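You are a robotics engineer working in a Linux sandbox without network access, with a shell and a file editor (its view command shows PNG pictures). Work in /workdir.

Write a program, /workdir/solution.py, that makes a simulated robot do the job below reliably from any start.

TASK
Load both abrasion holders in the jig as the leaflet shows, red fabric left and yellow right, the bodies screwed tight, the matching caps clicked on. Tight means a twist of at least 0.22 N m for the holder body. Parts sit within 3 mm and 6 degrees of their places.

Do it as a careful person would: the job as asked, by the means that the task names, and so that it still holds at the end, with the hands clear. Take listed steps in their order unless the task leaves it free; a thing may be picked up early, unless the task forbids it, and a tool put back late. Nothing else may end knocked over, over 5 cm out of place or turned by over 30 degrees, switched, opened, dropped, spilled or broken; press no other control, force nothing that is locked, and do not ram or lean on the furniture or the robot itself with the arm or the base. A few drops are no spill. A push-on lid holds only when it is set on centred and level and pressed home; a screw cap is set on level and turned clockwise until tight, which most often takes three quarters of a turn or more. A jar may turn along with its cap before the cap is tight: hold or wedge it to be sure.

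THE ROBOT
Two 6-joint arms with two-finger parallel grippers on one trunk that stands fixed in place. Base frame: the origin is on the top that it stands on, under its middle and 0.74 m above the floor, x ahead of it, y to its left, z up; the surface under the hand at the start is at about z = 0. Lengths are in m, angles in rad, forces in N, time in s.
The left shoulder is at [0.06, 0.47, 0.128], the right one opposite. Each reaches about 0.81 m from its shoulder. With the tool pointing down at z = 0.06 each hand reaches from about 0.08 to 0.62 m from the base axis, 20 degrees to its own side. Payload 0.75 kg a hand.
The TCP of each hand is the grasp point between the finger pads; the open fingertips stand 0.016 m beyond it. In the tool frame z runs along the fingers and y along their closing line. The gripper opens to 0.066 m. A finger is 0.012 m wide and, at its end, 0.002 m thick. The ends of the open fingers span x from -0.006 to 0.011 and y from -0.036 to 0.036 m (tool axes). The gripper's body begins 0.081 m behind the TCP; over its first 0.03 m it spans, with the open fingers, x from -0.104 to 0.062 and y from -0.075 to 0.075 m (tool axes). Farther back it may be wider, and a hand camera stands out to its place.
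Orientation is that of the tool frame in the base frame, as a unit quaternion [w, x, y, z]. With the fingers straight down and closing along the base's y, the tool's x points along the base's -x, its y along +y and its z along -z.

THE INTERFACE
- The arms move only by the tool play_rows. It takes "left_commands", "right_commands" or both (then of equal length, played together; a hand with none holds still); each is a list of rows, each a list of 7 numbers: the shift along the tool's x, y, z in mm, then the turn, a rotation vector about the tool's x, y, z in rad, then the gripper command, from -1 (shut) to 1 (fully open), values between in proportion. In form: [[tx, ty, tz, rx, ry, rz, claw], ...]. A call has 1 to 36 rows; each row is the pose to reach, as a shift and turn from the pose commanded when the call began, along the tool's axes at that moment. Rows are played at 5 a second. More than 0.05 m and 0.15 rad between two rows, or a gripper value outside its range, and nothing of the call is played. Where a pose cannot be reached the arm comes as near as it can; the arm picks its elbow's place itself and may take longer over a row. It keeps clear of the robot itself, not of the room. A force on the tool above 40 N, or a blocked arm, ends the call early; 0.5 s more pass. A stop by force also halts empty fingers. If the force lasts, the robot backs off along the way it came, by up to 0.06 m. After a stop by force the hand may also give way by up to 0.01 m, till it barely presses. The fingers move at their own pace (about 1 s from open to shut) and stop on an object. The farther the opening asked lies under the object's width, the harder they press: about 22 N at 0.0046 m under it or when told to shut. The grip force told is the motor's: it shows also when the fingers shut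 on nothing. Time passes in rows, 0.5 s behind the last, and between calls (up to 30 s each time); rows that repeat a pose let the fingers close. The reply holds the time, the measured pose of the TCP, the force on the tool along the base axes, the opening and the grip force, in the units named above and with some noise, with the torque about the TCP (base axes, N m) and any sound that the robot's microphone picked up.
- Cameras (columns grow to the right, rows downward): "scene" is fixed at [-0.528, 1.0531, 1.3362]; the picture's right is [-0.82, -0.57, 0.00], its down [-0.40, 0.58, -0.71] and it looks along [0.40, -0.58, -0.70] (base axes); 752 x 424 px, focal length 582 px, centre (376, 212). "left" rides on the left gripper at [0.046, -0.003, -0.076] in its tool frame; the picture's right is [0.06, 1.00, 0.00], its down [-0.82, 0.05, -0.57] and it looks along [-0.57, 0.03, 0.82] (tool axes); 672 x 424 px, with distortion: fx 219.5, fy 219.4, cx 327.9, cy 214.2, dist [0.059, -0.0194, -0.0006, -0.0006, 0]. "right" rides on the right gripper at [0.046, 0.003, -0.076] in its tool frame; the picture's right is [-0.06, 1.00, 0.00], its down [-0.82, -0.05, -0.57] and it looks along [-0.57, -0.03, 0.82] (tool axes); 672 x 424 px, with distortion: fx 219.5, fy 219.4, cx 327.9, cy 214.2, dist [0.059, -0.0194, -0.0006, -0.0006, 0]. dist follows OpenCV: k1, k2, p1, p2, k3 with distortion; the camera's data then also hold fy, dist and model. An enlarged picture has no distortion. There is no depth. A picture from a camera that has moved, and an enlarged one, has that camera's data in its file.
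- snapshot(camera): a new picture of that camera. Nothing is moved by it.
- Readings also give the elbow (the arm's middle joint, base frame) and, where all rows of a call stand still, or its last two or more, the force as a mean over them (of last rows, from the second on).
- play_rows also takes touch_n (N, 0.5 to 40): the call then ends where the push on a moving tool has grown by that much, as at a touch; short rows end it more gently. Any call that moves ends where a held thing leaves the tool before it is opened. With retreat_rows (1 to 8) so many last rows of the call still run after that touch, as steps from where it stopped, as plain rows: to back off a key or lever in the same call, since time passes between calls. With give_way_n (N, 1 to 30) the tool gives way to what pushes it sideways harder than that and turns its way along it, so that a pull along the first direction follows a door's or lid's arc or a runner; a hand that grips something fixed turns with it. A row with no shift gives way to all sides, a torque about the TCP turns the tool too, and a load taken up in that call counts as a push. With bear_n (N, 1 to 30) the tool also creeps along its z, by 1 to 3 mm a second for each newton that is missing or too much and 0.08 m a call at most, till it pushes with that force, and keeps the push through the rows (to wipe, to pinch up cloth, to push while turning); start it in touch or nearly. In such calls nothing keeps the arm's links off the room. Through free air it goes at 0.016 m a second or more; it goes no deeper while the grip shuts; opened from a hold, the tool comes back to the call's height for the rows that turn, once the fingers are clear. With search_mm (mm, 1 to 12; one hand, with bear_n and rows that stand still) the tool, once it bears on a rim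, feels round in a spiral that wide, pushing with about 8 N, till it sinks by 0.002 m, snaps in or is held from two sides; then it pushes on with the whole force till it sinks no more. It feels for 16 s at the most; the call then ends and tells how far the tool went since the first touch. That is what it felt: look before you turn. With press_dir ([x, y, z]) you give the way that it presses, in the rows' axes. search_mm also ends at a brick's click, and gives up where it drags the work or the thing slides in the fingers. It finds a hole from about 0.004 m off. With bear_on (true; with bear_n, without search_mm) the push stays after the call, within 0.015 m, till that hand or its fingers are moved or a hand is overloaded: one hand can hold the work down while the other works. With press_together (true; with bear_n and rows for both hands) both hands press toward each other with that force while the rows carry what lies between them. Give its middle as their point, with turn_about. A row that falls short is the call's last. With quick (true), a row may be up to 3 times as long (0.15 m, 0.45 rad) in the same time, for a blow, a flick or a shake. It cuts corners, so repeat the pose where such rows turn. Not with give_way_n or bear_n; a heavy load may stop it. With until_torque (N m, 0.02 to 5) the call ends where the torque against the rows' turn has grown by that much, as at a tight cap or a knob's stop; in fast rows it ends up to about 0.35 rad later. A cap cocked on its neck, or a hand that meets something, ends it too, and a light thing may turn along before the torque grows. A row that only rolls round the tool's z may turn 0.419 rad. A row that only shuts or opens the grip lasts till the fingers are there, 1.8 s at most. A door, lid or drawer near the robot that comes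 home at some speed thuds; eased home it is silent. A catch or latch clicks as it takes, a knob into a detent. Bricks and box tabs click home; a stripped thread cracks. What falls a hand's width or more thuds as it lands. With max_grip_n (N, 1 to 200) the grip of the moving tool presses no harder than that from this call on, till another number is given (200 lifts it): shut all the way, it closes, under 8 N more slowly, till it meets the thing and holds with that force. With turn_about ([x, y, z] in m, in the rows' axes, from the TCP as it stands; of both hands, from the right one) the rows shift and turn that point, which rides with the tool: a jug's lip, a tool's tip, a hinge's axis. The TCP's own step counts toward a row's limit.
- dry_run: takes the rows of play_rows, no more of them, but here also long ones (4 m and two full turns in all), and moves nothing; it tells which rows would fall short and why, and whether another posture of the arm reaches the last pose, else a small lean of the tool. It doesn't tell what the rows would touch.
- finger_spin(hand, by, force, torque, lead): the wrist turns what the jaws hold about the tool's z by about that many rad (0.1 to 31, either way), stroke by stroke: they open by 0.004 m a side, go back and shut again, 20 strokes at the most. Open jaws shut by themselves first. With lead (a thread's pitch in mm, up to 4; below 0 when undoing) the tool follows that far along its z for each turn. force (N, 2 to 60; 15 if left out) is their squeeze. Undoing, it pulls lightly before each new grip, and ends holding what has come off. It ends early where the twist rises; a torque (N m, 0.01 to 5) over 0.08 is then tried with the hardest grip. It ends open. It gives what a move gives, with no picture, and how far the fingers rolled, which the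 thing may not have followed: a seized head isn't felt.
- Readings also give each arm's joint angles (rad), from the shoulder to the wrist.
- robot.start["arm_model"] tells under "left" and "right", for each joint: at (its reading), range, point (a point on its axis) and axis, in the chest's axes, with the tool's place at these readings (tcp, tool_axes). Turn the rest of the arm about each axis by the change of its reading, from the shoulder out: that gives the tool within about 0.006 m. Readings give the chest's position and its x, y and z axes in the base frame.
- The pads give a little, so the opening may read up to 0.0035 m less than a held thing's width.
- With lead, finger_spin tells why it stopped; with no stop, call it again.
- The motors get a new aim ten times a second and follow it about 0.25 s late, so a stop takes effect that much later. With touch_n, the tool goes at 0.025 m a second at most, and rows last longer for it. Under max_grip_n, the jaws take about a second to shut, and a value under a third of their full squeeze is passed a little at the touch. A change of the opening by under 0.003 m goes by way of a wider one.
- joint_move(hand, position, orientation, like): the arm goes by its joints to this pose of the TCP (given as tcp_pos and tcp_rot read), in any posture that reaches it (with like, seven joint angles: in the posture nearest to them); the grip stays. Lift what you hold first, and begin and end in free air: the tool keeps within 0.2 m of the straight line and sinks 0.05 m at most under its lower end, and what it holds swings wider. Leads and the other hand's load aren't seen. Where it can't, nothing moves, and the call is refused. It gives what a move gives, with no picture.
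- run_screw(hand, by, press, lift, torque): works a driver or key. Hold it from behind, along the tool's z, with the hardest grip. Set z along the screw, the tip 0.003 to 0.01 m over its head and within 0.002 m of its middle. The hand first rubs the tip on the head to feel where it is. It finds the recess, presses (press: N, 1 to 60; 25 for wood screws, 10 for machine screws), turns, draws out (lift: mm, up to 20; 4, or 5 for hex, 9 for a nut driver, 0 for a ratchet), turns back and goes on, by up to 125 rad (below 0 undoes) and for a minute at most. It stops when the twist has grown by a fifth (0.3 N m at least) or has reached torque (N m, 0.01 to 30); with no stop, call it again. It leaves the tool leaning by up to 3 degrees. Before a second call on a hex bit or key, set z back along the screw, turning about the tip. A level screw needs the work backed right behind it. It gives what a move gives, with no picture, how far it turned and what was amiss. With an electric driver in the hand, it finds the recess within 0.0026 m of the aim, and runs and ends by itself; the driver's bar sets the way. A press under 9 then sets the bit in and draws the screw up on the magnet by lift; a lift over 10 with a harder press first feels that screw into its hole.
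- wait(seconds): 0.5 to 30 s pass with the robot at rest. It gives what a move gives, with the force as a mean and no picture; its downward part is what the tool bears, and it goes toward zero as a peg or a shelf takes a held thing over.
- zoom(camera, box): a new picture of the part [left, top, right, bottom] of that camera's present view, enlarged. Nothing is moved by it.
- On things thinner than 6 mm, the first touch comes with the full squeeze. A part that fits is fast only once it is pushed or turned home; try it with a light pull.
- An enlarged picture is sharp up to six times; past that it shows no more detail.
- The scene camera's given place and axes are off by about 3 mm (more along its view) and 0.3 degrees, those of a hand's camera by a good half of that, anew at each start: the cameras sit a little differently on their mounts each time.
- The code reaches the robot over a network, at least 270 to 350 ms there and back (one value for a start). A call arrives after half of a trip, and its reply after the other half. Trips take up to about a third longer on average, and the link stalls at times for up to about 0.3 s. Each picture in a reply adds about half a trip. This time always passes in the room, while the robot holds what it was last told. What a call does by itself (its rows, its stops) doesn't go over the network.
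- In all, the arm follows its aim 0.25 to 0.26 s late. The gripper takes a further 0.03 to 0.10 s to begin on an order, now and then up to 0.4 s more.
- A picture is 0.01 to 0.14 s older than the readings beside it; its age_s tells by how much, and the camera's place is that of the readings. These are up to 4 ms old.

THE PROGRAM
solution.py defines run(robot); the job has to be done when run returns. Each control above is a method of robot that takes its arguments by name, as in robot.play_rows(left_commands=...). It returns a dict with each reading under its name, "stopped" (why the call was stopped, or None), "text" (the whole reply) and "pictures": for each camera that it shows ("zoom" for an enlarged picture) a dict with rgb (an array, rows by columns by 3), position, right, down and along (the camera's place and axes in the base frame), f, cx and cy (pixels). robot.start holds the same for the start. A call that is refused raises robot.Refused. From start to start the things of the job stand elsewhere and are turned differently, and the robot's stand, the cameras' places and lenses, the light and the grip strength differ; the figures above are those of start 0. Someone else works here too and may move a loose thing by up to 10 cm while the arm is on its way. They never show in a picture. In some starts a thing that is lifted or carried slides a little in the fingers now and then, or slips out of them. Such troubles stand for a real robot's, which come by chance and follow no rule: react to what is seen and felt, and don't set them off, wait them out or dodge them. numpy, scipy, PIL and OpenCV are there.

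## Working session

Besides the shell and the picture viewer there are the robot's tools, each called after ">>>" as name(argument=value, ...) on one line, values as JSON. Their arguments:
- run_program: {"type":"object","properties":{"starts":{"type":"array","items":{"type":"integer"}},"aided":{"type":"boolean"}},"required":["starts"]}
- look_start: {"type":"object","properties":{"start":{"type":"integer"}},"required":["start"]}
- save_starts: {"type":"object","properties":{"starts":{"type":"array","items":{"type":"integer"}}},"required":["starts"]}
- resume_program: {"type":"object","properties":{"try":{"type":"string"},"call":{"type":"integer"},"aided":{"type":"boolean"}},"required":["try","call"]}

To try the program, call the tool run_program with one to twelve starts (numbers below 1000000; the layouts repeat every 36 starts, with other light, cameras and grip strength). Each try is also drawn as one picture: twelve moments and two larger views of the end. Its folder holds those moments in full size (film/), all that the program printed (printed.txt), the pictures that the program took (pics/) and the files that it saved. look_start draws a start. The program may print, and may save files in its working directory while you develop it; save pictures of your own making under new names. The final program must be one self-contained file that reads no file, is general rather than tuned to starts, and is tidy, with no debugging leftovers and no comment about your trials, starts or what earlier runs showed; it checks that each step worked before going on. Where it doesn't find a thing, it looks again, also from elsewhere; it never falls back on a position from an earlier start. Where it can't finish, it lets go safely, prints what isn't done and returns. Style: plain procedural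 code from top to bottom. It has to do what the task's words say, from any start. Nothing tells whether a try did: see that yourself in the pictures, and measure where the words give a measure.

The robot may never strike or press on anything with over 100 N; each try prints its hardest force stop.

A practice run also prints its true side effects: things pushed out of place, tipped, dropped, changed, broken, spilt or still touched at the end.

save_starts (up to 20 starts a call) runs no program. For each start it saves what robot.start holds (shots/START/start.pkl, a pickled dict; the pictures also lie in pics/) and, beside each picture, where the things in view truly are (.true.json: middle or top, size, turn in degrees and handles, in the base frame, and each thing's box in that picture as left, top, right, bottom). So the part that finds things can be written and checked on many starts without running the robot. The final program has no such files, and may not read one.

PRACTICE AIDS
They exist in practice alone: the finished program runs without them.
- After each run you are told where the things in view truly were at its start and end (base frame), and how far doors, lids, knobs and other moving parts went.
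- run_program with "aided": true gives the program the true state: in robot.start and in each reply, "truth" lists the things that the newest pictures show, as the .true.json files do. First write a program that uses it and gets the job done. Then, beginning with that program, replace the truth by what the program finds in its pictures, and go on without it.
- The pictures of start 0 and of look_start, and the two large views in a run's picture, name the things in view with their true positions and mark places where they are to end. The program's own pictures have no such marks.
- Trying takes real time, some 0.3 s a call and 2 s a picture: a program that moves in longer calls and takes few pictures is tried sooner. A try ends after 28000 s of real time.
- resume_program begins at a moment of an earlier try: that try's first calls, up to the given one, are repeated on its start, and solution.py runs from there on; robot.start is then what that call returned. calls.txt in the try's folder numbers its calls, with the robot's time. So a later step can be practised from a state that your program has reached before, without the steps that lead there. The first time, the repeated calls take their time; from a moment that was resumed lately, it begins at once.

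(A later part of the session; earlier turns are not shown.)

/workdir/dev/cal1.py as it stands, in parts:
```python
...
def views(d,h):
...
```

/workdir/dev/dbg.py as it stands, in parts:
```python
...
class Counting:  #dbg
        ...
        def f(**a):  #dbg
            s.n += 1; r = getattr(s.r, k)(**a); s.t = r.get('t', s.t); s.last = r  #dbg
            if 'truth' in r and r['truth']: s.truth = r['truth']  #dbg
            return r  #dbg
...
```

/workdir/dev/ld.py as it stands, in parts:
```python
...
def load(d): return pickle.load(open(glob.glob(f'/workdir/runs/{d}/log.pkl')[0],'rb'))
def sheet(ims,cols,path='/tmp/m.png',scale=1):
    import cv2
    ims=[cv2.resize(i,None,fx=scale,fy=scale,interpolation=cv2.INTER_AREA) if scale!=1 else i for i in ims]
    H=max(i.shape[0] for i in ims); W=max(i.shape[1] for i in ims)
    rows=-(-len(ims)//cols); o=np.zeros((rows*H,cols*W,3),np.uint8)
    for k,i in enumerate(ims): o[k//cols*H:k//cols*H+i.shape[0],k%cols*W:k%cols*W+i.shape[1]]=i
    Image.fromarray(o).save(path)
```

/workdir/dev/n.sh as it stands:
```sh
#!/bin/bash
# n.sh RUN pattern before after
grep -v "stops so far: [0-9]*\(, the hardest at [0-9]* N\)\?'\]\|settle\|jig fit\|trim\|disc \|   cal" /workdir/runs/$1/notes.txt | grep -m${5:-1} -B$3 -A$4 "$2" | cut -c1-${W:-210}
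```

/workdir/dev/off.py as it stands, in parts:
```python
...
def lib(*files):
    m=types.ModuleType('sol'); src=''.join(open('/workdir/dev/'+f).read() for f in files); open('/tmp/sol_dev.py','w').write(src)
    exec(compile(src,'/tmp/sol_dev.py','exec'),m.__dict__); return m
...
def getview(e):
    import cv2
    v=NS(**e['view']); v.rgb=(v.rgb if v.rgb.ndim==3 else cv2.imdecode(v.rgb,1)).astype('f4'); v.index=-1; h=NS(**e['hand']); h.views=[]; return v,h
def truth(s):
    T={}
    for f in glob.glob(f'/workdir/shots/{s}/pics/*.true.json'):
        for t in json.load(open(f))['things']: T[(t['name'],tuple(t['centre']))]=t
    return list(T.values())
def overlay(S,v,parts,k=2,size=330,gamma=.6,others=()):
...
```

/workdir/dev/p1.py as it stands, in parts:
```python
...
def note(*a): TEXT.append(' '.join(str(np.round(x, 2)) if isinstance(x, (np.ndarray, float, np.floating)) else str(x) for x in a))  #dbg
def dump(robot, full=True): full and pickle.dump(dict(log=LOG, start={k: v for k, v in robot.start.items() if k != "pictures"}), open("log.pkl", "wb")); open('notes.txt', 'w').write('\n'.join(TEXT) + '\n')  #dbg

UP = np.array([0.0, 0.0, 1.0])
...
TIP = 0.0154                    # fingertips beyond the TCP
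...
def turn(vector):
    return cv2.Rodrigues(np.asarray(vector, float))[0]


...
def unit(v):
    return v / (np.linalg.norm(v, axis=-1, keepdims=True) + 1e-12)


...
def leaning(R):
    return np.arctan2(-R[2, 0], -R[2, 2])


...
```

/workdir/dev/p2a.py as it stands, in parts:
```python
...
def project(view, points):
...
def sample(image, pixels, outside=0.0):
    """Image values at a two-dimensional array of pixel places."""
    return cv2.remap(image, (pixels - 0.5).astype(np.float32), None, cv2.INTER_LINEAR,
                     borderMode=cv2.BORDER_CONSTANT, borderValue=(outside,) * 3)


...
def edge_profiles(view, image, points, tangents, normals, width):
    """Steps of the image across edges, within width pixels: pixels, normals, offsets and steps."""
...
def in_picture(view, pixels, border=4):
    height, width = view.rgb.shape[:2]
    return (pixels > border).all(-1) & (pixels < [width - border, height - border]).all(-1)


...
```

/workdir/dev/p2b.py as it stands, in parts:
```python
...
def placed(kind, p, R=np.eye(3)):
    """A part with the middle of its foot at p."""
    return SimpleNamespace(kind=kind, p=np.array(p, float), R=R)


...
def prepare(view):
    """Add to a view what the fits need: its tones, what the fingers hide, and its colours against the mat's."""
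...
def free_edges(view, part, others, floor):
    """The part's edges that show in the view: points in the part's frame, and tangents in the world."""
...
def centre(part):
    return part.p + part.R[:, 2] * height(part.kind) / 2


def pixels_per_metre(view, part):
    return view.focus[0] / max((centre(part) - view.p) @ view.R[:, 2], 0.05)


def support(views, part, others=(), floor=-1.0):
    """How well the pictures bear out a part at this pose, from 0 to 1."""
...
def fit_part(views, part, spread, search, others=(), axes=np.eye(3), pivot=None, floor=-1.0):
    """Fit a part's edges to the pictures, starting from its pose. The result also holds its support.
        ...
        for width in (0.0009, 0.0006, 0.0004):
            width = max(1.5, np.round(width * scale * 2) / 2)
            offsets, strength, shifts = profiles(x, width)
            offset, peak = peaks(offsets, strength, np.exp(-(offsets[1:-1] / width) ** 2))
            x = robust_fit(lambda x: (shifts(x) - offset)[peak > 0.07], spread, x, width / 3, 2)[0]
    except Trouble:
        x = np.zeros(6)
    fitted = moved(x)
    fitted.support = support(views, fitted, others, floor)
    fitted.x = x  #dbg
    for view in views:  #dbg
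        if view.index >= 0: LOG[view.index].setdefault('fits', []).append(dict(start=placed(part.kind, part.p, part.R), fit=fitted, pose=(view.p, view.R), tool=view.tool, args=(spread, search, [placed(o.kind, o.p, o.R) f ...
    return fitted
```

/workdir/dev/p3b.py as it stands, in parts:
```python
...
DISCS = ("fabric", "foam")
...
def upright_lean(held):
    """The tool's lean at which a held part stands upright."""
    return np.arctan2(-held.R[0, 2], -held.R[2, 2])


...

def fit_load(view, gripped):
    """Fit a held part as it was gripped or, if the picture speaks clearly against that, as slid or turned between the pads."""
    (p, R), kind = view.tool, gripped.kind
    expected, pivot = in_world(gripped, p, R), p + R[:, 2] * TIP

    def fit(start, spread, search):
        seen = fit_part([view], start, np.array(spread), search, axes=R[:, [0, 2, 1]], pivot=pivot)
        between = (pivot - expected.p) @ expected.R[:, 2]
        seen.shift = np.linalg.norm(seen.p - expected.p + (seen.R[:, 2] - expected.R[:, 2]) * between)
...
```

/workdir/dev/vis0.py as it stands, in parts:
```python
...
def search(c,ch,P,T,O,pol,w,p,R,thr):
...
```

View /workdir/shots/11/pics/000_scene.png

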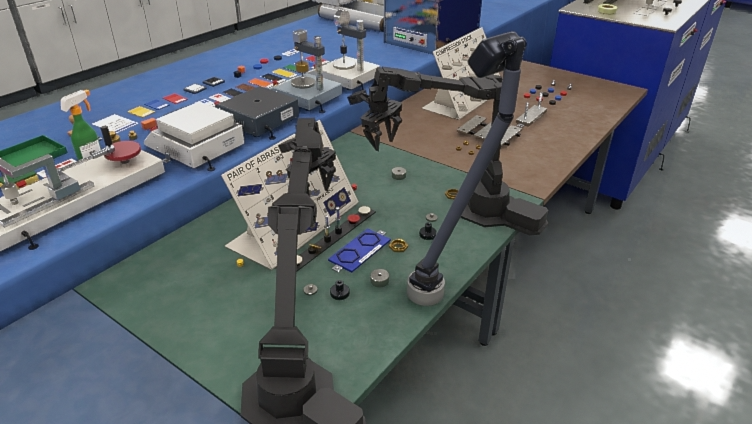

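```bash
cd /workdir/dev; W=180 ./n.sh 019_start3 '!! trouble' 6 14; echo; W=180 ./n.sh 019_start5 '!! trouble' 6 30 1| grep -v spot; echo;  W=180 ./n.sh 019_start9 '!! trouble' 5 6; echo; grep -h "slid?" ../runs/019_*/notes.txt; python mkheld.py $(cd ../runs; ls -d 019_*) | tail -50
```

```text
survey 16 [('weight', 148, -79, 4.0), ('weight', 413, -343, 3.1), ('body', 111, 216, 3.2), ('yellow cap', 271, 220, 2.9), ('nut', 189, 118, 3.0), ('insert', 306, 279, 2.8), ('nut',
== checkpoint 48 nut t 85.0
pick left nut [189.88 118.51  -1.09] yaw -1.22 -0.0 room 36.41 t 85.0
   seen 47 nut 0.79 [-1.08 -0.95  0.56] [-0.  0.  1.]
   lower [-1.24 -0.17 -0.56]
   gripped nut 49.2 33.0 [-0.4  -0.07 -1.29]
!! trouble the left hand does not hold the nut
   spot [57, 59, 61] nut [189.92 115.55   0.25] [ 0.04 -0.23 -0.97] score 0.72 0.91 0.78 0.69 5
   spot [57, 59, 61] nut [190.21 116.9    7.79] [0.12 0.15 0.98] score 0.68 0.75 0.77 0.69 1
   spot [57, 59, 61] nut [189.98 116.44   7.71] [ 0.01 -0.    1.  ] score 0.66 0.73 0.78 0.69 2
   spot [65, 68, 71] nut [190.65 116.45   7.27] [-0.   -0.01  1.  ] score 0.75 0.75 1.0 0.95 0
   spot [65, 68, 71] nut [190.38 116.24   7.54] [-0.06 -0.08  0.99] score 0.64 0.64 1.0 0.92 2
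   spot [65, 68, 71] nut [190.85 116.16   7.53] [ 0.05 -0.09  0.99] score 0.62 0.62 1.0 0.93 1
found nut mat [190.66 116.53   6.95] [0. 0. 1.] [([0.19, 0.135, 0.007], 0)]
pick left nut [190.66 116.53   0.  ] yaw -1.75 -0.0 room 34.15 t 173.8
   seen 74 nut 0.75 [-0.94 -1.23 -0.4 ] [ 0. -0.  1.]
   lower [ 0.04 -0.99  0.87]
   gripped nut 43.0 32.4 [ 0.28  0.01 -0.35]
set in left nut 1 yaw -2.09 -0.0 t 222.4
   held 84 nut 0.77 [-0.14  0.08 -0.93] -0.0
   held 88 nut 0.75 [-0.12  0.09 -0.96] -0.0

pick left nut [152.98 120.56  -0.5 ] yaw -1.4 -0.0 room 37.0 t 89.9
   seen 49 nut 0.78 [-0.93 -0.93  0.75] [0. 0. 1.]
   lower [-0.67  1.52 -0.  ]
   gripped nut 42.8 32.8 [-0.37  1.96 -0.65]
set in left nut 1 yaw -1.64 0.0 t 126.2
   reply 57 128.9 ['stopped in row 9 (left hand): the held thing left the tool; the commanded pose is now the measured one']
!! trouble the left arm was stopped (stopped in row 9 (left hand): the held thing left the tool; the commanded pose is now the measured one)
   anchor 133.3 [  0.48  15.65 -13.93   0.24  11.68  -1.36] [ 2.29  3.93 11.89  0.37  0.05  3.21] []
found nut loose [213.62  72.41  11.49] [-0.11  0.15  0.98] [([0.196, 0.064, 0.012], 11)]
pick left nut [214.36  71.37   4.66] yaw -1.05 -0.0 room 11.7 t 193.1
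   seen 77 nut 0.63 [ 0.4  -0.42 -0.15] [-0.08  0.13  0.99]
   lower [ 0.3   0.72 -0.46]
   gripped nut 0.0 25.9 [ 1.18  1.17 -1.01]
!! trouble the left hand does not hold the nut
found nut mat [200.1   99.27   6.95] [0. 0. 1.] [([0.182, 0.091, 0.007], 0)]
pick left nut [200.1   99.27   0.  ] yaw -1.57 -0.0 room 18.2 t 294.9
   seen 103 nut 0.76 [-0.12 -0.09  0.05] [0. 0. 1.]
   lower [ 0.4  -0.48  1.07]
   gripped nut 42.8 33.0 [ 0.81 -0.28  0.57]
set in left nut 1 yaw -1.02 -0.0 t 337.3
   held 111 nut 0.76 [ 0.49 -0.3  -0.31] 0.0
   held 116 nut 0.76 [ 0.54 -0.31 -0.42] 0.01
   lined up 1 [0.06 0.39 0.13]
   pressed [ 0.46 -0.18 -0.22] [ 0.9 -6.4 12. ] 
   truth [('ring nut', [-18.0, 42.0], [0.008, 0.022], 0)]

   gripped foam 36.2 32.9 [ 0.44  0.17 -0.05]
set in left foam 1 yaw -0.87 -0.0 t 322.4
   held 149 foam 0.72 [-0.08 -0.6   1.05] -0.01
   slid? 0.66 0.9 [ 1.45 -0.91  0.94] -0.2
   held 153 foam 0.9 [ 1.45 -0.91  0.94] -0.2
!! trouble the foam does not sit in the fingers as it should
set down left foam [155. 125.   0.] yaw -1.4 room 13.59 t 336.1
   held 157 foam 0.81 [-0.92 -0.48  1.89] 0.01
   down [ 1.25  0.44 -1.37]
survey 16 [('weight', 115, 54, 3.7), ('red cap', 337, -307, 3.2), ('weight', 379, 462, 2.6), ('insert', 366, -203, 2.4), ('body', 244, -238, 1.9), ('insert', 417, 387, 1.5), ('yell
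pick left foam [157.22 128.33   0.94] yaw -1.4 -0.0 room 13.02 t 386.4
   seen 181 foam 1.0 [-0.31 -2.02 -0.26] [0. 0. 1.]

   slid? 0.39 0.62 [-5.09  0.24  2.41] -0.34
   slid? 0.66 0.82 [-0.66  0.25 -0.76] -0.23
   slid? 0.6 0.67 [-2.03  0.18  4.42] 0.0
   slid? 0.61 0.71 [ 0.53 -0.11  0.34] -0.01
   slid? 0.68 0.74 [-0.18 -0.38 -3.14] -0.01
   slid? 0.67 0.79 [-1.36  0.75 -3.37] -0.28
   slid? 0.68 0.93 [ 0.34  0.1  -0.43] 0.04
   slid? 0.66 0.66 [-4.24  0.01  8.45] -0.0
   slid? 0.66 0.81 [-2.1   0.59  1.18] -0.22
   slid? 0.57 0.76 [-1.66  0.21 -2.4 ] -0.27
   slid? 0.63 0.75 [ 1.26 -0.22 -2.57] 0.0
   slid? 0.67 0.75 [ 1.3  -0.24 -2.72] -0.0
   slid? 0.63 0.7 [-3.29 -0.    7.65] -0.0
   slid? 0.55 0.7 [-2.11  0.55 -2.18] -0.28
   slid? 0.66 0.9 [ 1.45 -0.91  0.94] -0.2
019_start11 213 nut err [ 1.6 -0.1  1.2] true in tool [-3.9 -0.  16.4] yaw 22 tilt 28 sup 0.39
019_start11 640 cap err [ 1.5  0.3 -3.3] true in tool [ 1.9  0.  12.7] yaw 0 tilt 0 sup 0.66
019_start12 408 spindle err [-1.6  0.3  4.9] true in tool [ 2.8 -0.  26. ] yaw 0 tilt 1 sup 0.59
019_start2 404 spindle err [ 3.2 -0.9  1.8] true in tool [ 3.7  0.9 27. ] yaw 0 tilt 5 sup 0.61
019_start2 514 cap err [ 0.3  0.5 -1.9] true in tool [ 5.2 -0.9 13.1] yaw 0 tilt 1 sup 0.87
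019_start4 314 foam err [ 76.2 -64.9 -25.7] true in tool [-73.8  64.2  39.8] yaw 0 tilt 0 sup 0.88
019_start4 319 foam err [ 76.9 -64.7 -18. ] true in tool [-74.4  64.1  31.8] yaw 0 tilt 0 sup 0.81
019_start5 436 spindle err [ 2.8  0.2 -1. ] true in tool [ 2.4 -0.2 27.5] yaw 0 tilt 12 sup 0.49
019_start7 185 foam err [2.3 0.2 0. ] true in tool [1.7 0.4 7.5] yaw 0 tilt 33 sup 0.72
019_start7 440 spindle err [-0.6 -0.1  2.1] true in tool [ 3.   0.9 24.8] yaw 0 tilt 1 sup 0.82
019_start8 443 spindle err [ 2.7 -0.2 -0.9] true in tool [ 2.8 -0.  26.1] yaw 0 tilt 3 sup 0.48
nut 63 [-0.09 -0.05  0.25] [0.42 0.29 0.39]
fabric 72 [0.17 0.06 0.31] [0.31 0.35 0.35]
foam 65 [ 0.18 -0.02  0.65] [0.41 0.3  0.42]
insert 53 [-0.37  0.13  0.29] [0.28 0.33 0.44]
body 56 [0.11 0.01 0.11] [0.39 0.32 0.31]
spindle 50 [-0.2   0.17  0.27] [0.4  0.41 0.59]
weight 47 [-0.16  0.06  0.17] [0.38 0.38 0.4 ]
cap 54 [ 0.16  0.07 -0.5 ] [0.52 0.42 0.58]
```

```bash
cd /workdir/dev; for r in 2 5 8 12 7; do echo "-- $r"; W=120 ./n.sh 019_start$r 'set in .* spindle' 0 13 2 | grep "held\|slid\|pressed\|lined\|set in\|reply" ; done; python - <<'EOF'
from off import *
S=lib('p1.py','p2a.py','p2b.py')
H=pickle.load(open('held.pkl','rb'))
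for o in H:
    if o['fit'].kind=='spindle' and o['run'] in('019_start2','019_start5','019_start8','019_start12','019_start7'): print(o['run'][4:],o['i'],o['t']['tilt'],round(np.degrees(S.leaning(o['tool'][1])),1),np.round((o['centre']-o['tool'][0])@o['tool'][1]*1000,1),end=' | ')
EOF
```

```text
-- 2
set in right spindle 1 yaw -0.87 0.02 t 869.3
   held 379 spindle 0.72 [-0.5   0.76 -0.37] -0.04
   held 384 spindle 0.77 [-0.57  0.79  0.03] -0.04
   slid? 0.67 0.79 [-1.36  0.75 -3.37] -0.28
   held 388 spindle 0.67 [-0.72  0.73  0.79] -0.02
   lined up 2 [-0.72  0.44 -1.82]
   pressed [ 0.6   0.27 -1.27] [1.3 2.2 3.6] 
   pressed [ 0.65 -0.05 -1.37] [0.1 2.6 3.7] 
set in right spindle -1 yaw 0.87 0.02 t 919.4
   held 404 spindle 0.87 [-0.41  0.75 -1.36] -0.06
   held 409 spindle 0.84 [-0.56  0.73 -0.93] -0.06
   lined up 1 [ 0.23  0.16 -1.18]
   pressed [-0.2   0.23 -1.83] [-0.3  1.7  3.8] 
   pressed [0.34 0.79 0.59] [-1.5  1.4 10.4] 
-- 5
set in right spindle 1 yaw -0.87 0.0 t 1102.3
   held 429 spindle 0.7 [-0.74  0.38  0.51] -0.05
   slid? 0.57 0.76 [-1.66  0.21 -2.4 ] -0.27
   held 432 spindle 0.76 [-1.66  0.21 -2.4 ] -0.26
   held 436 spindle 0.69 [-1.36  0.29  0.2 ] -0.07
   held 440 spindle 0.78 [-0.72  0.31  0.67] -0.05
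   lined up 3 [-0.89  1.17 -0.22]
   pressed [ 0.81  0.29 -2.03] [1.5 2.8 3.6] 
   pressed [ 0.56 -0.06 -0.18] [ 0.4 -0.7  7.6] 
set in right spindle -1 yaw 0.87 0.01 t 1155.0
   held 456 spindle 0.86 [-0.36  0.26 -0.09] -0.04
   held 460 spindle 0.82 [-0.43  0.21  0.06] -0.04
   lined up 1 [ 0.1  -0.05 -1.27]
   pressed [-0.4  -0.4  -1.87] [0.4 2.9 2.7] 
   pressed [-0.12  0.24 -0.14] [ 1.4  2.7 11.6] 
-- 8
set in right spindle 1 yaw -0.87 0.02 t 1014.0
   slid? 0.55 0.7 [-2.11  0.55 -2.18] -0.28
   held 443 spindle 0.7 [-2.11  0.55 -2.18] -0.26
   held 449 spindle 0.78 [-1.55  0.15  1.3 ] -0.03
   held 455 spindle 0.74 [-1.14 -0.03  0.31] -0.03
   held 461 spindle 0.79 [-1.1  -0.1   0.36] -0.03
   lined up 3 [0.81 1.19 1.28]
   pressed [ 1.17  0.78 -1.07] [0.2 0.2 4.2] 
   pressed [0.99 0.71 0.04] [ 1.5  3.7 11.5] 
set in right spindle -1 yaw 0.87 0.02 t 1084.5
   held 477 spindle 0.78 [-0.74  0.24  0.62] -0.02
   held 481 spindle 0.85 [-0.44 -0.09 -0.33] -0.02
   lined up 1 [-0.79 -0.37  1.46]
   pressed [-0.8   0.44 -0.69] [1.  1.7 3.3] 
   pressed [-0.39  0.87 -0.06] [0.3 0.9 9.4] 
-- 12
set in right spindle 1 yaw -0.87 0.01 t 952.9
   slid? 0.6 0.67 [-2.03  0.18  4.42] 0.0
   held 405 spindle 0.67 [-2.03  0.18  4.42] 0.01
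   slid? 0.61 0.71 [ 0.53 -0.11  0.34] -0.01
   held 408 spindle 0.71 [ 0.53 -0.11  0.34] 0.0
   lined up 1 [-0.43  0.12 -0.92]
   pressed [ 1.49 -0.18 -2.46] [1.3 2.5 3.5] 
   pressed [ 1.37 -0.31 -1.85] [0.7 2.6 2.7] 
set in right spindle -1 yaw 0.87 0.01 t 995.5
   held 424 spindle 0.86 [ 0.18  0.36 -0.45] -0.02
   held 427 spindle 0.87 [ 0.17  0.34 -0.4 ] -0.02
   lined up 1 [-0.09  0.03  0.73]
   pressed [ 0.37 -0.22 -1.84] [-0.6  1.6  3.9] 
   pressed [ 0.47  0.45 -0.06] [ 2.2  2.4 13.3] 
-- 7
set in left spindle 1 yaw -0.87 0.01 t 991.7
   slid? 0.63 0.7 [-3.29 -0.    7.65] -0.0
   held 420 spindle 0.63 [-0.1  -0.17  0.56] -0.02
   held 423 spindle 0.69 [-0.21 -0.17  0.86] -0.02
   lined up 1 [-0.05 -0.42 -1.89]
   pressed [ 0.58  0.21 -2.59] [ 0.3 -2.1  3.6] 
   pressed [ 0.91 -0.06 -1.5 ] [ 1.2 -1.9  9.1] 
set in right spindle -1 yaw 0.87 0.01 t 1035.4
   held 440 spindle 0.82 [-0.38  0.75  0.59] -0.02
   held 444 spindle 0.82 [-0.37  0.78  0.55] -0.02
   lined up 1 [ 0.09 -0.16  0.07]
   pressed [ 0.04  0.44 -1.32] [0.9 1.2 2.6] 
   pressed [ 0.11  0.27 -1.23] [-0.6 -0.2  3.2] 
start12 405 1 0.1 [ 2.8 -0.1 25.5] | start12 408 1 0.2 [ 2.8 -0.  26. ] | start12 424 1 0.1 [ 2.2  0.3 26.4] | start12 427 0 -1.2 [ 2.4  0.2 26.6] | start2 379 3 1.2 [ 3.1  1.  26. ] | start2 384 0 -2.4 [ 3.   1.  25.8] | start2 388 0 -1.8 [ 3.   0.5 25.7] | start2 404 5 1.2 [ 3.7  0.9 27. ] | start2 409 0 -3.6 [ 3.7  0.5 26.9] | start5 429 3 0.1 [ 2.6 -0.  28. ] | start5 432 1 -3.0 [ 2.2 -0.4 28. ] | start5 436 12 -15.2 [ 2.4 -0.2 27.5] | start5 440 1 -3.9 [ 2.3 -0.6 28.1] | start5 456 3 -0.0 [ 3.4  1.4 27.4] | start5 460 0 -2.6 [ 3.4  0.2 27. ] | start7 420 1 -0.1 [ 2.8 -0.8 25.3] | start7 423 0 -1.4 [ 3.6 -0.8 26.1] | start7 440 1 -0.2 [ 3.   0.9 24.8] | start7 444 0 -1.3 [ 3.1 -0.  25.5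] | start8 443 3 1.1 [ 2.8 -0.  26.1] | start8 449 13 -14.8 [ 2.3 -0.2 26.5] | start8 455 1 -1.6 [ 3.1 -0.7 26. ] | start8 461 1 -2.2 [ 2.4 -1.  25.4] | start8 477 1 -0.1 [ 3.3 -0.1 26.7] | start8 481 1 0.1 [ 2.6 -0.2 26. ] | 
```

```bash
cd /workdir/dev; python - <<'EOF'
from off import *
import cv2
S=lib('p1.py','p2a.py','p2b.py')
ims=[]
for run,idx in (('019_start4',(194,198)),('019_start9',(153,)),('019_start5',(432,)),('019_start8',(443,)),('019_start12',(405,))):
    L=load(run)['log']
    for i in idx:
        e=L[i]; v,h=getview(e); v.p,v.R=e['fits'][0]['pose']; f=e['held']
        print(run,i,[(t['tilt'],t['foot_top_z']) for t in e['truth'] if f.kind in t['name'] and np.hypot(*(np.array(t['centre'][:2])-f.p[:2]))<.04])
        im=overlay(S,v,[f],k=1,size=None,gamma=.8); ims.append(im[:,130:540])
sheet(ims,3)
EOF
```

```text
019_start4 194 [(0, [0.038, 0.042])]
019_start4 198 [(0, [0.025, 0.029])]
019_start9 153 [(1, [0.027, 0.031])]
019_start5 432 [(1, [0.06, 0.152])]
019_start8 443 [(3, [0.072, 0.165])]
019_start12 405 [(1, [0.073, 0.165])]
```

View /tmp/m.png

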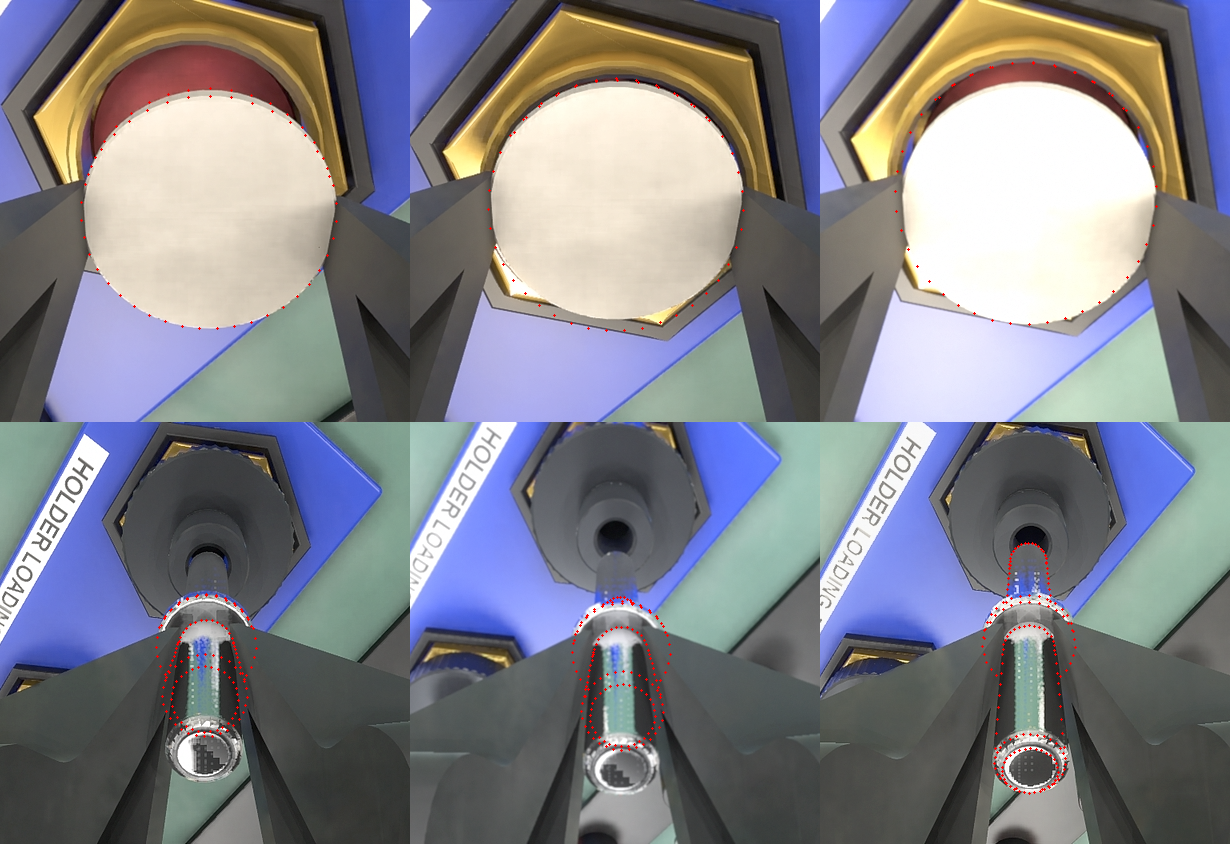

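```bash
cd /workdir/dev; python - <<'EOF'
from off import *
S=lib('p1.py','p2a.py','p2b.py')
import glob,os
out=[]
for run in sorted(os.path.basename(p) for p in glob.glob('/workdir/runs/019_*')):
    L=load(run)['log']; ck=sorted(glob.glob(f'/workdir/runs/{run}/ck*.pkl')); job=pickle.load(open(ck[0],'rb')); s=int(run.split('start')[1])
    sp=[t['centre'] for t in truth(s%36) if 'spindle' in t['name']]; off=job.jig-np.r_[np.mean(sp,0)[:2]-[0.1,0],0]
    for i,e in enumerate(L):
        if e['kind']=='pic' and 'held' in e:
            f=e['held']; T=[t for t in e['truth'] if f.kind in t['name']]
            if not T: continue
            t=min(T,key=lambda t:np.linalg.norm(np.array(t['centre'])+off-S.centre(f))); c=np.array(t['centre'])+off
            tool=e['fits'][0]['tool']; g=e['gripped']
            d=((c-tool[0])@tool[1]-S.centre(g))*1000; gt=np.degrees(np.arccos((tool[1]@g.R)[2,2]))
            if np.linalg.norm(d)>50: continue
            out.append(dict(run=run,i=i,e={k:e[k] for k in('view','hand')},gripped=g,fit=f,pose=e['fits'][0]['pose'],tool=tool,centre=c,t=t))
            if np.abs(d).max()>2.6 or abs(gt-t['tilt'])>6: print(run,i,f.kind,np.round(d,1),'tilt',t['tilt'],round(gt))
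pickle.dump(out,open('held19.pkl','wb')); print(len(out))
EOF
```

```text
019_start11 213 nut [-2.1 -0.  -1.3] tilt 28 0
019_start11 640 cap [-1.6  0.   2.8] tilt 0 0
019_start12 408 spindle [ 2.  -0.2 -4. ] tilt 1 1
019_start2 514 cap [ 0.4 -0.9  2.7] tilt 1 1
019_start6 231 insert [ 1.7 -0.4 -2.6] tilt 0 1
019_start6 236 insert [ 1.4 -0.5 -2.6] tilt 0 0
019_start9 90 fabric [-3.6  0.2  0.9] tilt 0 0
458
```

```bash
cd /workdir/dev; cat > t15.py <<'EOF'
from off import *
import cv2,os
S=lib('p1.py','p2a.py','p2b.py','p2c.py')
R={'foam':[],'insert':[]}; ims={'foam':[],'insert':[]}
for run in sorted(os.path.basename(p) for p in glob.glob('/workdir/runs/01[89]_*')):
    L=load(run)['log']; ck=sorted(glob.glob(f'/workdir/runs/{run}/ck*.pkl')); job=pickle.load(open(ck[0],'rb')); s=int(run.split('start')[1])
    sp=[t['centre'] for t in truth(s%36) if 'spindle' in t['name']]; off=job.jig-np.r_[np.mean(sp,0)[:2]-[0.1,0],0]
    for i,e in enumerate(L):
        if e['kind']!='pic' or not e['truth'] or e['view']['focus'][0]>240 or i<22: continue
        T=[(k,t) for t in e['truth'] for k in R if k in t['name'] and t['foot_top_z'][0]<.002]
        v=None
        for k,t in T:
            c=np.array(t['centre'])+off; c[2]=0
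            if np.linalg.norm((c-e['view']['p'])[:2])>0.06+1.05*e['view']['p'][2] or (k=='insert' and i%3): continue
            if v is None: v,h=getview(e); S.prepare(v)
            P=c+[[x,y,.005] for x in np.linspace(-.012,.012,13) for y in np.linspace(-.012,.012,13) if np.hypot(x,y)<.0125]
            U=S.project(v,P)
            if not S.in_picture(v,U).all() or S.sample(v.hidden,U[None]).max()>0: continue
            l=S.sample(v.tones,U[None])[0]; d=np.linalg.norm(l-np.median(l,0),axis=1)
            R[k].append((np.percentile(d,90),np.linalg.norm(c-v.p)))
            x,y=S.project(v,c).astype(int); w=int(.03*219/np.linalg.norm(c-v.p))+4
            crop=v.rgb[max(y-w,0):y+w,max(x-w,0):x+w].astype('u1'); ims[k].append((R[k][-1][0],cv2.resize(crop,(100,100),interpolation=cv2.INTER_CUBIC)))
for k in R:
    A=np.array(R[k]); print(k,len(A),np.round(np.percentile(A[:,0],[0,2,5,10,25,50,75,90,95,98,100]),3))
sheet([im for _,im in sorted(ims['foam'],key=lambda a:-a[0])[:12]]+[im for _,im in sorted(ims['insert'],key=lambda a:a[0])[:12]],12)
EOF
python t15.py
```

```text
foam 32 [0.002 0.002 0.002 0.002 0.003 0.004 0.005 0.006 0.008 0.009 0.011]
insert 67 [0.248 0.255 0.273 0.305 0.364 0.422 0.604 0.742 0.917 0.99  1.056]
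```

View /tmp/m.png

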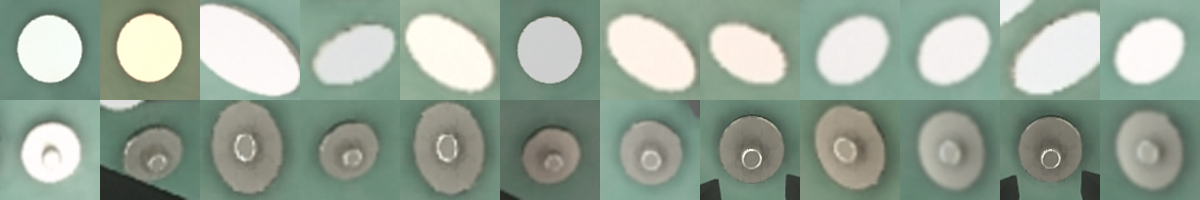

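```bash
cd /workdir/dev; cat > ed.py <<'EOF'
def sub(f,a,b):
    s=open('/workdir/dev/'+f).read(); assert s.count(a)==1,(f,s.count(a),a[:80]); open('/workdir/dev/'+f,'w').write(s.replace(a,b))
def func(f,name,new):
    """replace a top-level function"""
    import re
    s=open('/workdir/dev/'+f).read(); m=re.search(r'^def '+name+r'\(.*?(?=^\S|\Z)',s,re.S|re.M); 
    m=re.search(r'^def '+name+r'\(.*?\n(?=\n\n\S|\Z)',s,re.S|re.M); assert m,name
    open('/workdir/dev/'+f,'w').write(s[:m.start()]+new.strip('\n')+'\n'+s[m.end():] if new else s[:m.start()]+s[m.end()+2:])
EOF
python - <<'EOF'
from ed import *
func('p2b.py','support','''
def edge_matches(views, part, others, floor):
    """How well the pictures bear out each of the part's edge points at this pose, from 0 to 1."""
    matches = []
    for view in views:
        points, tangents = free_edges(view, part, others, floor)
        if len(points):
            leeway = max(0.5, np.round(0.0005 * pixels_per_metre(view, part)) / 2)
            offsets, steps = edge_profiles(view, view.tones, part.p + points @ part.R.T, tangents, tangents,
                                           3 * leeway + 0.5)[2:]
            strength = np.linalg.norm(steps, axis=2)
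            on_edge = strength[:, np.abs(offsets) <= leeway].max(1)
            matches += list(np.minimum(on_edge / 0.25, 1) * (on_edge / (strength.max(1) + 1e-6)) ** 2)
    return matches
''')
sub('p2b.py','''    fitted.support = support(views, fitted, others, floor)
''','''    matches = edge_matches(views, fitted, others, floor)
    fitted.support, fitted.edges = np.mean(matches) if len(matches) >= 15 else 0.0, len(matches)
''')
func('p3b.py','fit_load','''
def fit_load(views, gripped):
    """Fit a held part, in the tool's frame, as it was gripped or as slid and turned between the pads."""
    kind, pivot = gripped.kind, UP * TIP

    def fit(start, spread, search):
        seen = fit_part(views, start, np.array(spread), search, axes=np.eye(3)[:, [0, 2, 1]], pivot=pivot)
        swing = seen.R[:, 2] - gripped.R[:, 2]
        seen.shift = np.linalg.norm(seen.p - gripped.p + swing * ((pivot - gripped.p) @ gripped.R[:, 2]))
        seen.merit = (seen.support - K0) * min(seen.edges / usual, 1) - K1 * seen.shift - K2 * np.linalg.norm(swing)
        return seen

    def best(fits):
        return max(fits, key=lambda seen: seen.merit)

    def moved(shift, angle):
        about = turn([0, angle, 0])
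        return placed(kind, pivot + about @ (gripped.p - pivot) + [shift, 0, 0], about @ gripped.R)

    usual = len(edge_matches(views, gripped, (), -1.0)) + 1
    swings = (0, -0.04, 0.04, -0.08, 0.08) if kind == "spindle" else (0,)
    close = best(fit(moved(0, angle), [0.0015, 0.0006, 0.0006, 0.01, 0.01, 0.02], 0.003) for angle in swings)
    if close.support > K4:
        return close
    sinking = 0.0006 if kind in DISCS else 0.005
    slid = best(fit(moved(shift, angle), [0.008, sinking, 0.0006, 0.01, 0.01, 0.08], 0.008)
                for angle in (0, -0.12, 0.12, -0.27, 0.27) for shift in (0, -0.007, 0.007))
    ray = unit(centre(slid) - views[0].p)
    slid = best(fit(placed(kind, slid.p + ray * depth, slid.R), [0.001, 0.0008, 0.0005, 0.01, 0.01, 0.04], 0.001)
                for depth in ((0,) if kind in DISCS else (0, -0.003, 0.003, -0.006, 0.006)))
    note('   slid?', close.support, slid.support, close.merit, slid.merit, (centre(slid) - centre(gripped)) * 1000, upright_lean(slid) - upright_lean(gripped))  #dbg
    slid.close = close  #dbg
    if DEBUG_BOTH: return slid  #dbg
    return slid if slid.merit > close.merit + K3 else close
''')
EOF
grep -n "support(" p*.py; cat > t16.py <<'EOF'
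"""held benchmark on pairs: t16.py half nslides [kinds]"""
from off import *
import time
S=lib('p1.py','p2a.py','p2b.py','p2c.py','p2d.py','p3a.py','p3b.py')
S.K0,S.K1,S.K2,S.K3,S.K4,S.DEBUG_BOTH=.3,6,.3,.05,2,True
if os.environ.get('M'):
    fm=S.finger_mask; S.finger_mask=lambda v: fm(v,float(os.environ['M']))
HH=pickle.load(open('held19.pkl','rb')); rng=np.random.default_rng(0); E=[]
pairs=[(a,b) for a,b in zip(HH,HH[1:]) if a['run']==b['run'] and a['fit'].kind==b['fit'].kind and b['i']-a['i']<9 and a['tool'][0][2]-b['tool'][0][2]>.006 and abs(S.leaning(a['tool'][1])-S.leaning(b['tool'][1]))<.1]
def tv(o):
    v,h=getview(o['e']); p,R=o['tool']; v.p,v.R,v.tool=(o['pose'][0]-p)@R,R.T@o['pose'][1],(np.zeros(3),np.eye(3)); S.prepare(v); return v
kinds=sys.argv[3:]
for a,b in [q for q in pairs if not kinds or q[0]['fit'].kind in kinds][int(sys.argv[1])::2]:
    kind=a['fit'].kind; V=[tv(a),tv(b)]; c=np.mean([(o['centre']-o['tool'][0])@o['tool'][1] for o in(a,b)],0)
    for slide in [0]+[1]*int(sys.argv[2]):
        g=a['gripped']
        if slide:
            d=rng.uniform(-1,1,3)*[.008,0,.0005 if kind in S.DISCS else .005]; A=S.turn([0,rng.normal()*.1,0]); pv=np.array([.004,0,S.TIP]); g=S.placed(kind,pv+A@(g.p-pv)+d,A@g.R)
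        t0=time.process_time(); f=S.fit_load(V,g); dt=time.process_time()-t0
        row=dict(run=a['run'],i=a['i'],kind=kind,slide=slide,dt=dt)
        for nm,x in(('slid',f),('close',f.close)):
            tl=np.mean([np.degrees(np.arccos((o['tool'][1]@x.R)[2,2]))-o['t']['tilt'] for o in(a,b)])
            row[nm]=np.r_[(S.centre(x)-c)*1000,tl,x.support,x.merit]
        E.append(row)
pickle.dump(E,open(f'/tmp/E{sys.argv[1]}.pkl','wb'))
EOF
cat > t17.py <<'EOF'
import pickle,numpy as np,sys
np.set_printoptions(suppress=True,linewidth=200)
E=sum([pickle.load(open(f'/tmp/E{i}.pkl','rb')) for i in(0,1)],[]); K3=float(sys.argv[1]); K4=float(sys.argv[2])
for k in sorted({(e['kind'],e['slide']) for e in E}):
    R=[e for e in E if (e['kind'],e['slide'])==k]
    use=[e['close'][4]<K4 and e['slid'][5]>e['close'][5]+K3 for e in R]
    A=np.array([e['slid'] if u else e['close'] for e,u in zip(R,use)]); bad=(np.abs(A[:,:3]).max(1)>2.5)|(np.abs(A[:,3])>5)
    gain=[e['slid'][5]-e['close'][5] for e in R]
    print(k,len(R),'slid',sum(use),'p90',np.percentile(np.abs(A[:,:4]),90,0).round(1),'minsup',A[~bad,4].min().round(2),'maxgain',round(max(gain),2) if not k[1] else '','dt',round(np.mean([e['dt'] for e in R]),1),'bad',bad.sum(),A[bad][:5][:,[0,2,3,4]].round(1).tolist())
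EOF
(time python t16.py 0 1) 2>&1 | tail -4 & python t16.py 1 1; wait; python t17.py .05 2
```

```text
Still running in the background as job /tmp/bash_jobs.1000/010476c57192 (pid 5468).
```

```bash
cat /tmp/bash_jobs.1000/010476c57192/stdout /tmp/bash_jobs.1000/010476c57192/stderr
```

```text
real	13m31.503s
user	12m34.097s
sys	0m28.008s
('body', 0) 22 slid 0 p90 [0.3 0.4 0.4 0.8] minsup 0.77 maxgain 0.03 dt 5.2 bad 0 []
('body', 1) 22 slid 19 p90 [0.4 0.4 0.7 1.1] minsup 0.76 maxgain  dt 5.1 bad 0 []
('cap', 0) 20 slid 0 p90 [0.7 0.9 0.8 0.4] minsup 0.79 maxgain 0.03 dt 2.1 bad 0 []
('cap', 1) 20 slid 12 p90 [1.9 0.9 2.8 5.9] minsup 0.74 maxgain  dt 2.1 bad 5 [[1.4, -2.5, 6.8, 0.9], [2.0, -2.8, 5.8, 1.0], [0.8, -2.8, 4.8, 1.0], [2.0, -3.1, 6.7, 1.0], [1.9, -4.2, 5.3, 0.9]]
('fabric', 0) 24 slid 0 p90 [0.4 0.3 0.8 1. ] minsup 0.87 maxgain 0.01 dt 1.4 bad 0 []
('fabric', 1) 24 slid 19 p90 [0.4 0.3 1.1 1.8] minsup 0.85 maxgain  dt 1.4 bad 0 []
('foam', 0) 25 slid 1 p90 [0.4 0.3 1.1 0.7] minsup 0.72 maxgain 0.05 dt 1.4 bad 0 []
('foam', 1) 25 slid 12 p90 [0.4 0.3 1.9 4.4] minsup 0.72 maxgain  dt 1.4 bad 1 [[0.2, 2.7, 5.2, 0.8]]
('insert', 0) 22 slid 3 p90 [0.5 0.5 0.5 0.6] minsup 0.74 maxgain 0.07 dt 3.7 bad 0 []
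('insert', 1) 22 slid 18 p90 [0.5 0.5 0.6 0.6] minsup 0.74 maxgain  dt 3.6 bad 0 []
('nut', 0) 24 slid 0 p90 [0.4 0.4 0.5 0.5] minsup 0.73 maxgain 0.03 dt 11.9 bad 0 []
('nut', 1) 24 slid 24 p90 [0.5 0.4 0.6 0.8] minsup 0.7 maxgain  dt 11.8 bad 0 []
('spindle', 0) 19 slid 0 p90 [0.6 0.6 1.2 0.4] minsup 0.64 maxgain 0.04 dt 4.1 bad 0 []
('spindle', 1) 19 slid 16 p90 [3.4 0.8 8.1 2.9] minsup 0.68 maxgain  dt 4.1 bad 11 [[-2.9, 11.7, 2.8, 0.6], [0.1, 5.5, 3.1, 0.6], [-2.3, 6.0, -0.4, 0.6], [-3.7, 8.8, 0.8, 0.7], [-3.3, 6.9, -0.2, 0.8]]
('weight', 0) 20 slid 0 p90 [0.6 0.5 0.5 0.6] minsup 0.79 maxgain 0.0 dt 4.9 bad 0 []
('weight', 1) 20 slid 19 p90 [0.6 0.5 0.5 0.6] minsup 0.79 maxgain  dt 4.9 bad 0 []
```

```bash
cd /workdir/dev; python - <<'EOF'
import pickle,numpy as np
E=sum([pickle.load(open(f'/tmp/E{i}.pkl','rb')) for i in(0,1)],[])
for k in sorted({e['kind'] for e in E}):
    u=sorted(round(e['close'][4],2) for e in E if e['kind']==k and not e['slide'])
    b=sorted(round(e['close'][4],2) for e in E if e['kind']==k and e['slide'] and (np.abs(e['close'][:3]).max()>2 or abs(e['close'][3])>5))
    print(k,'unslid',u[0],u[len(u)//4],u[len(u)//2],'| close wrong',[float(x) for x in b[-6:]])
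EOF
sed -i 's/for angle in (0, -0.12, 0.12, -0.27, 0.27) for shift in (0, -0.007, 0.007))/for angle, shift in starts)/' p3b.py
python - <<'EOF'
from ed import *
sub('p3b.py','''    sinking = 0.0006 if kind in DISCS else 0.005
''','''    sinking = 0.0006 if kind in DISCS else 0.005
    starts = [(angle, shift) for angle in np.linspace(-0.3, 0.3, 13 if kind == "spindle" else 5) for shift in (0, -0.007, 0.007)]
''')
EOF
python t16.py 0 1 spindle & python t16.py 1 1 spindle; wait; python t17.py .05 2;  M=2 python t16.py 0 1 spindle & M=2 python t16.py 1 1 spindle; wait; python t17.py .05 2
```

```text
body unslid 0.77 0.79 0.81 | close wrong [0.56, 0.57, 0.57, 0.57, 0.6, 0.6]
cap unslid 0.79 0.9 0.9 | close wrong [0.64, 0.72, 0.78, 0.84, 0.88, 0.92]
fabric unslid 0.87 0.93 0.96 | close wrong [0.3, 0.36, 0.46, 0.71, 0.71, 0.74]
foam unslid 0.72 0.74 0.75 | close wrong [0.37, 0.52, 0.67, 0.67, 0.73, 0.81]
insert unslid 0.69 0.74 0.76 | close wrong [0.57, 0.57, 0.61, 0.63, 0.64, 0.69]
nut unslid 0.73 0.75 0.76 | close wrong [0.51, 0.52, 0.54, 0.61, 0.62, 0.67]
spindle unslid 0.64 0.74 0.81 | close wrong [0.52, 0.53, 0.53, 0.58, 0.61, 0.63]
weight unslid 0.79 0.83 0.84 | close wrong [0.41, 0.42, 0.43, 0.49, 0.51, 0.52]
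('spindle', 0) 19 slid 2 p90 [0.6 0.5 0.8 0.4] minsup 0.69 maxgain 0.1 dt 7.9 bad 0 []
('spindle', 1) 19 slid 16 p90 [2.9 0.6 6.1 1. ] minsup 0.69 maxgain  dt 8.0 bad 7 [[-5.0, 15.6, 6.1, 0.7], [-2.1, 5.3, -0.1, 0.7], [-2.2, 4.8, -0.5, 0.9], [-3.2, 7.4, 0.1, 0.8], [-2.8, 5.8, -0.1, 0.9]]
('spindle', 0) 19 slid 2 p90 [0.6 0.5 0.8 0.4] minsup 0.69 maxgain 0.1 dt 7.8 bad 0 []
('spindle', 1) 19 slid 16 p90 [2.2 0.4 5.3 1. ] minsup 0.71 maxgain  dt 7.9 bad 7 [[-3.0, 6.0, -0.4, 0.7], [-2.1, 4.9, -0.5, 0.9], [-1.6, 4.2, 1.0, 0.8], [-1.7, 4.3, 0.2, 0.8], [-1.6, 4.1, 0.1, 0.8]]
```

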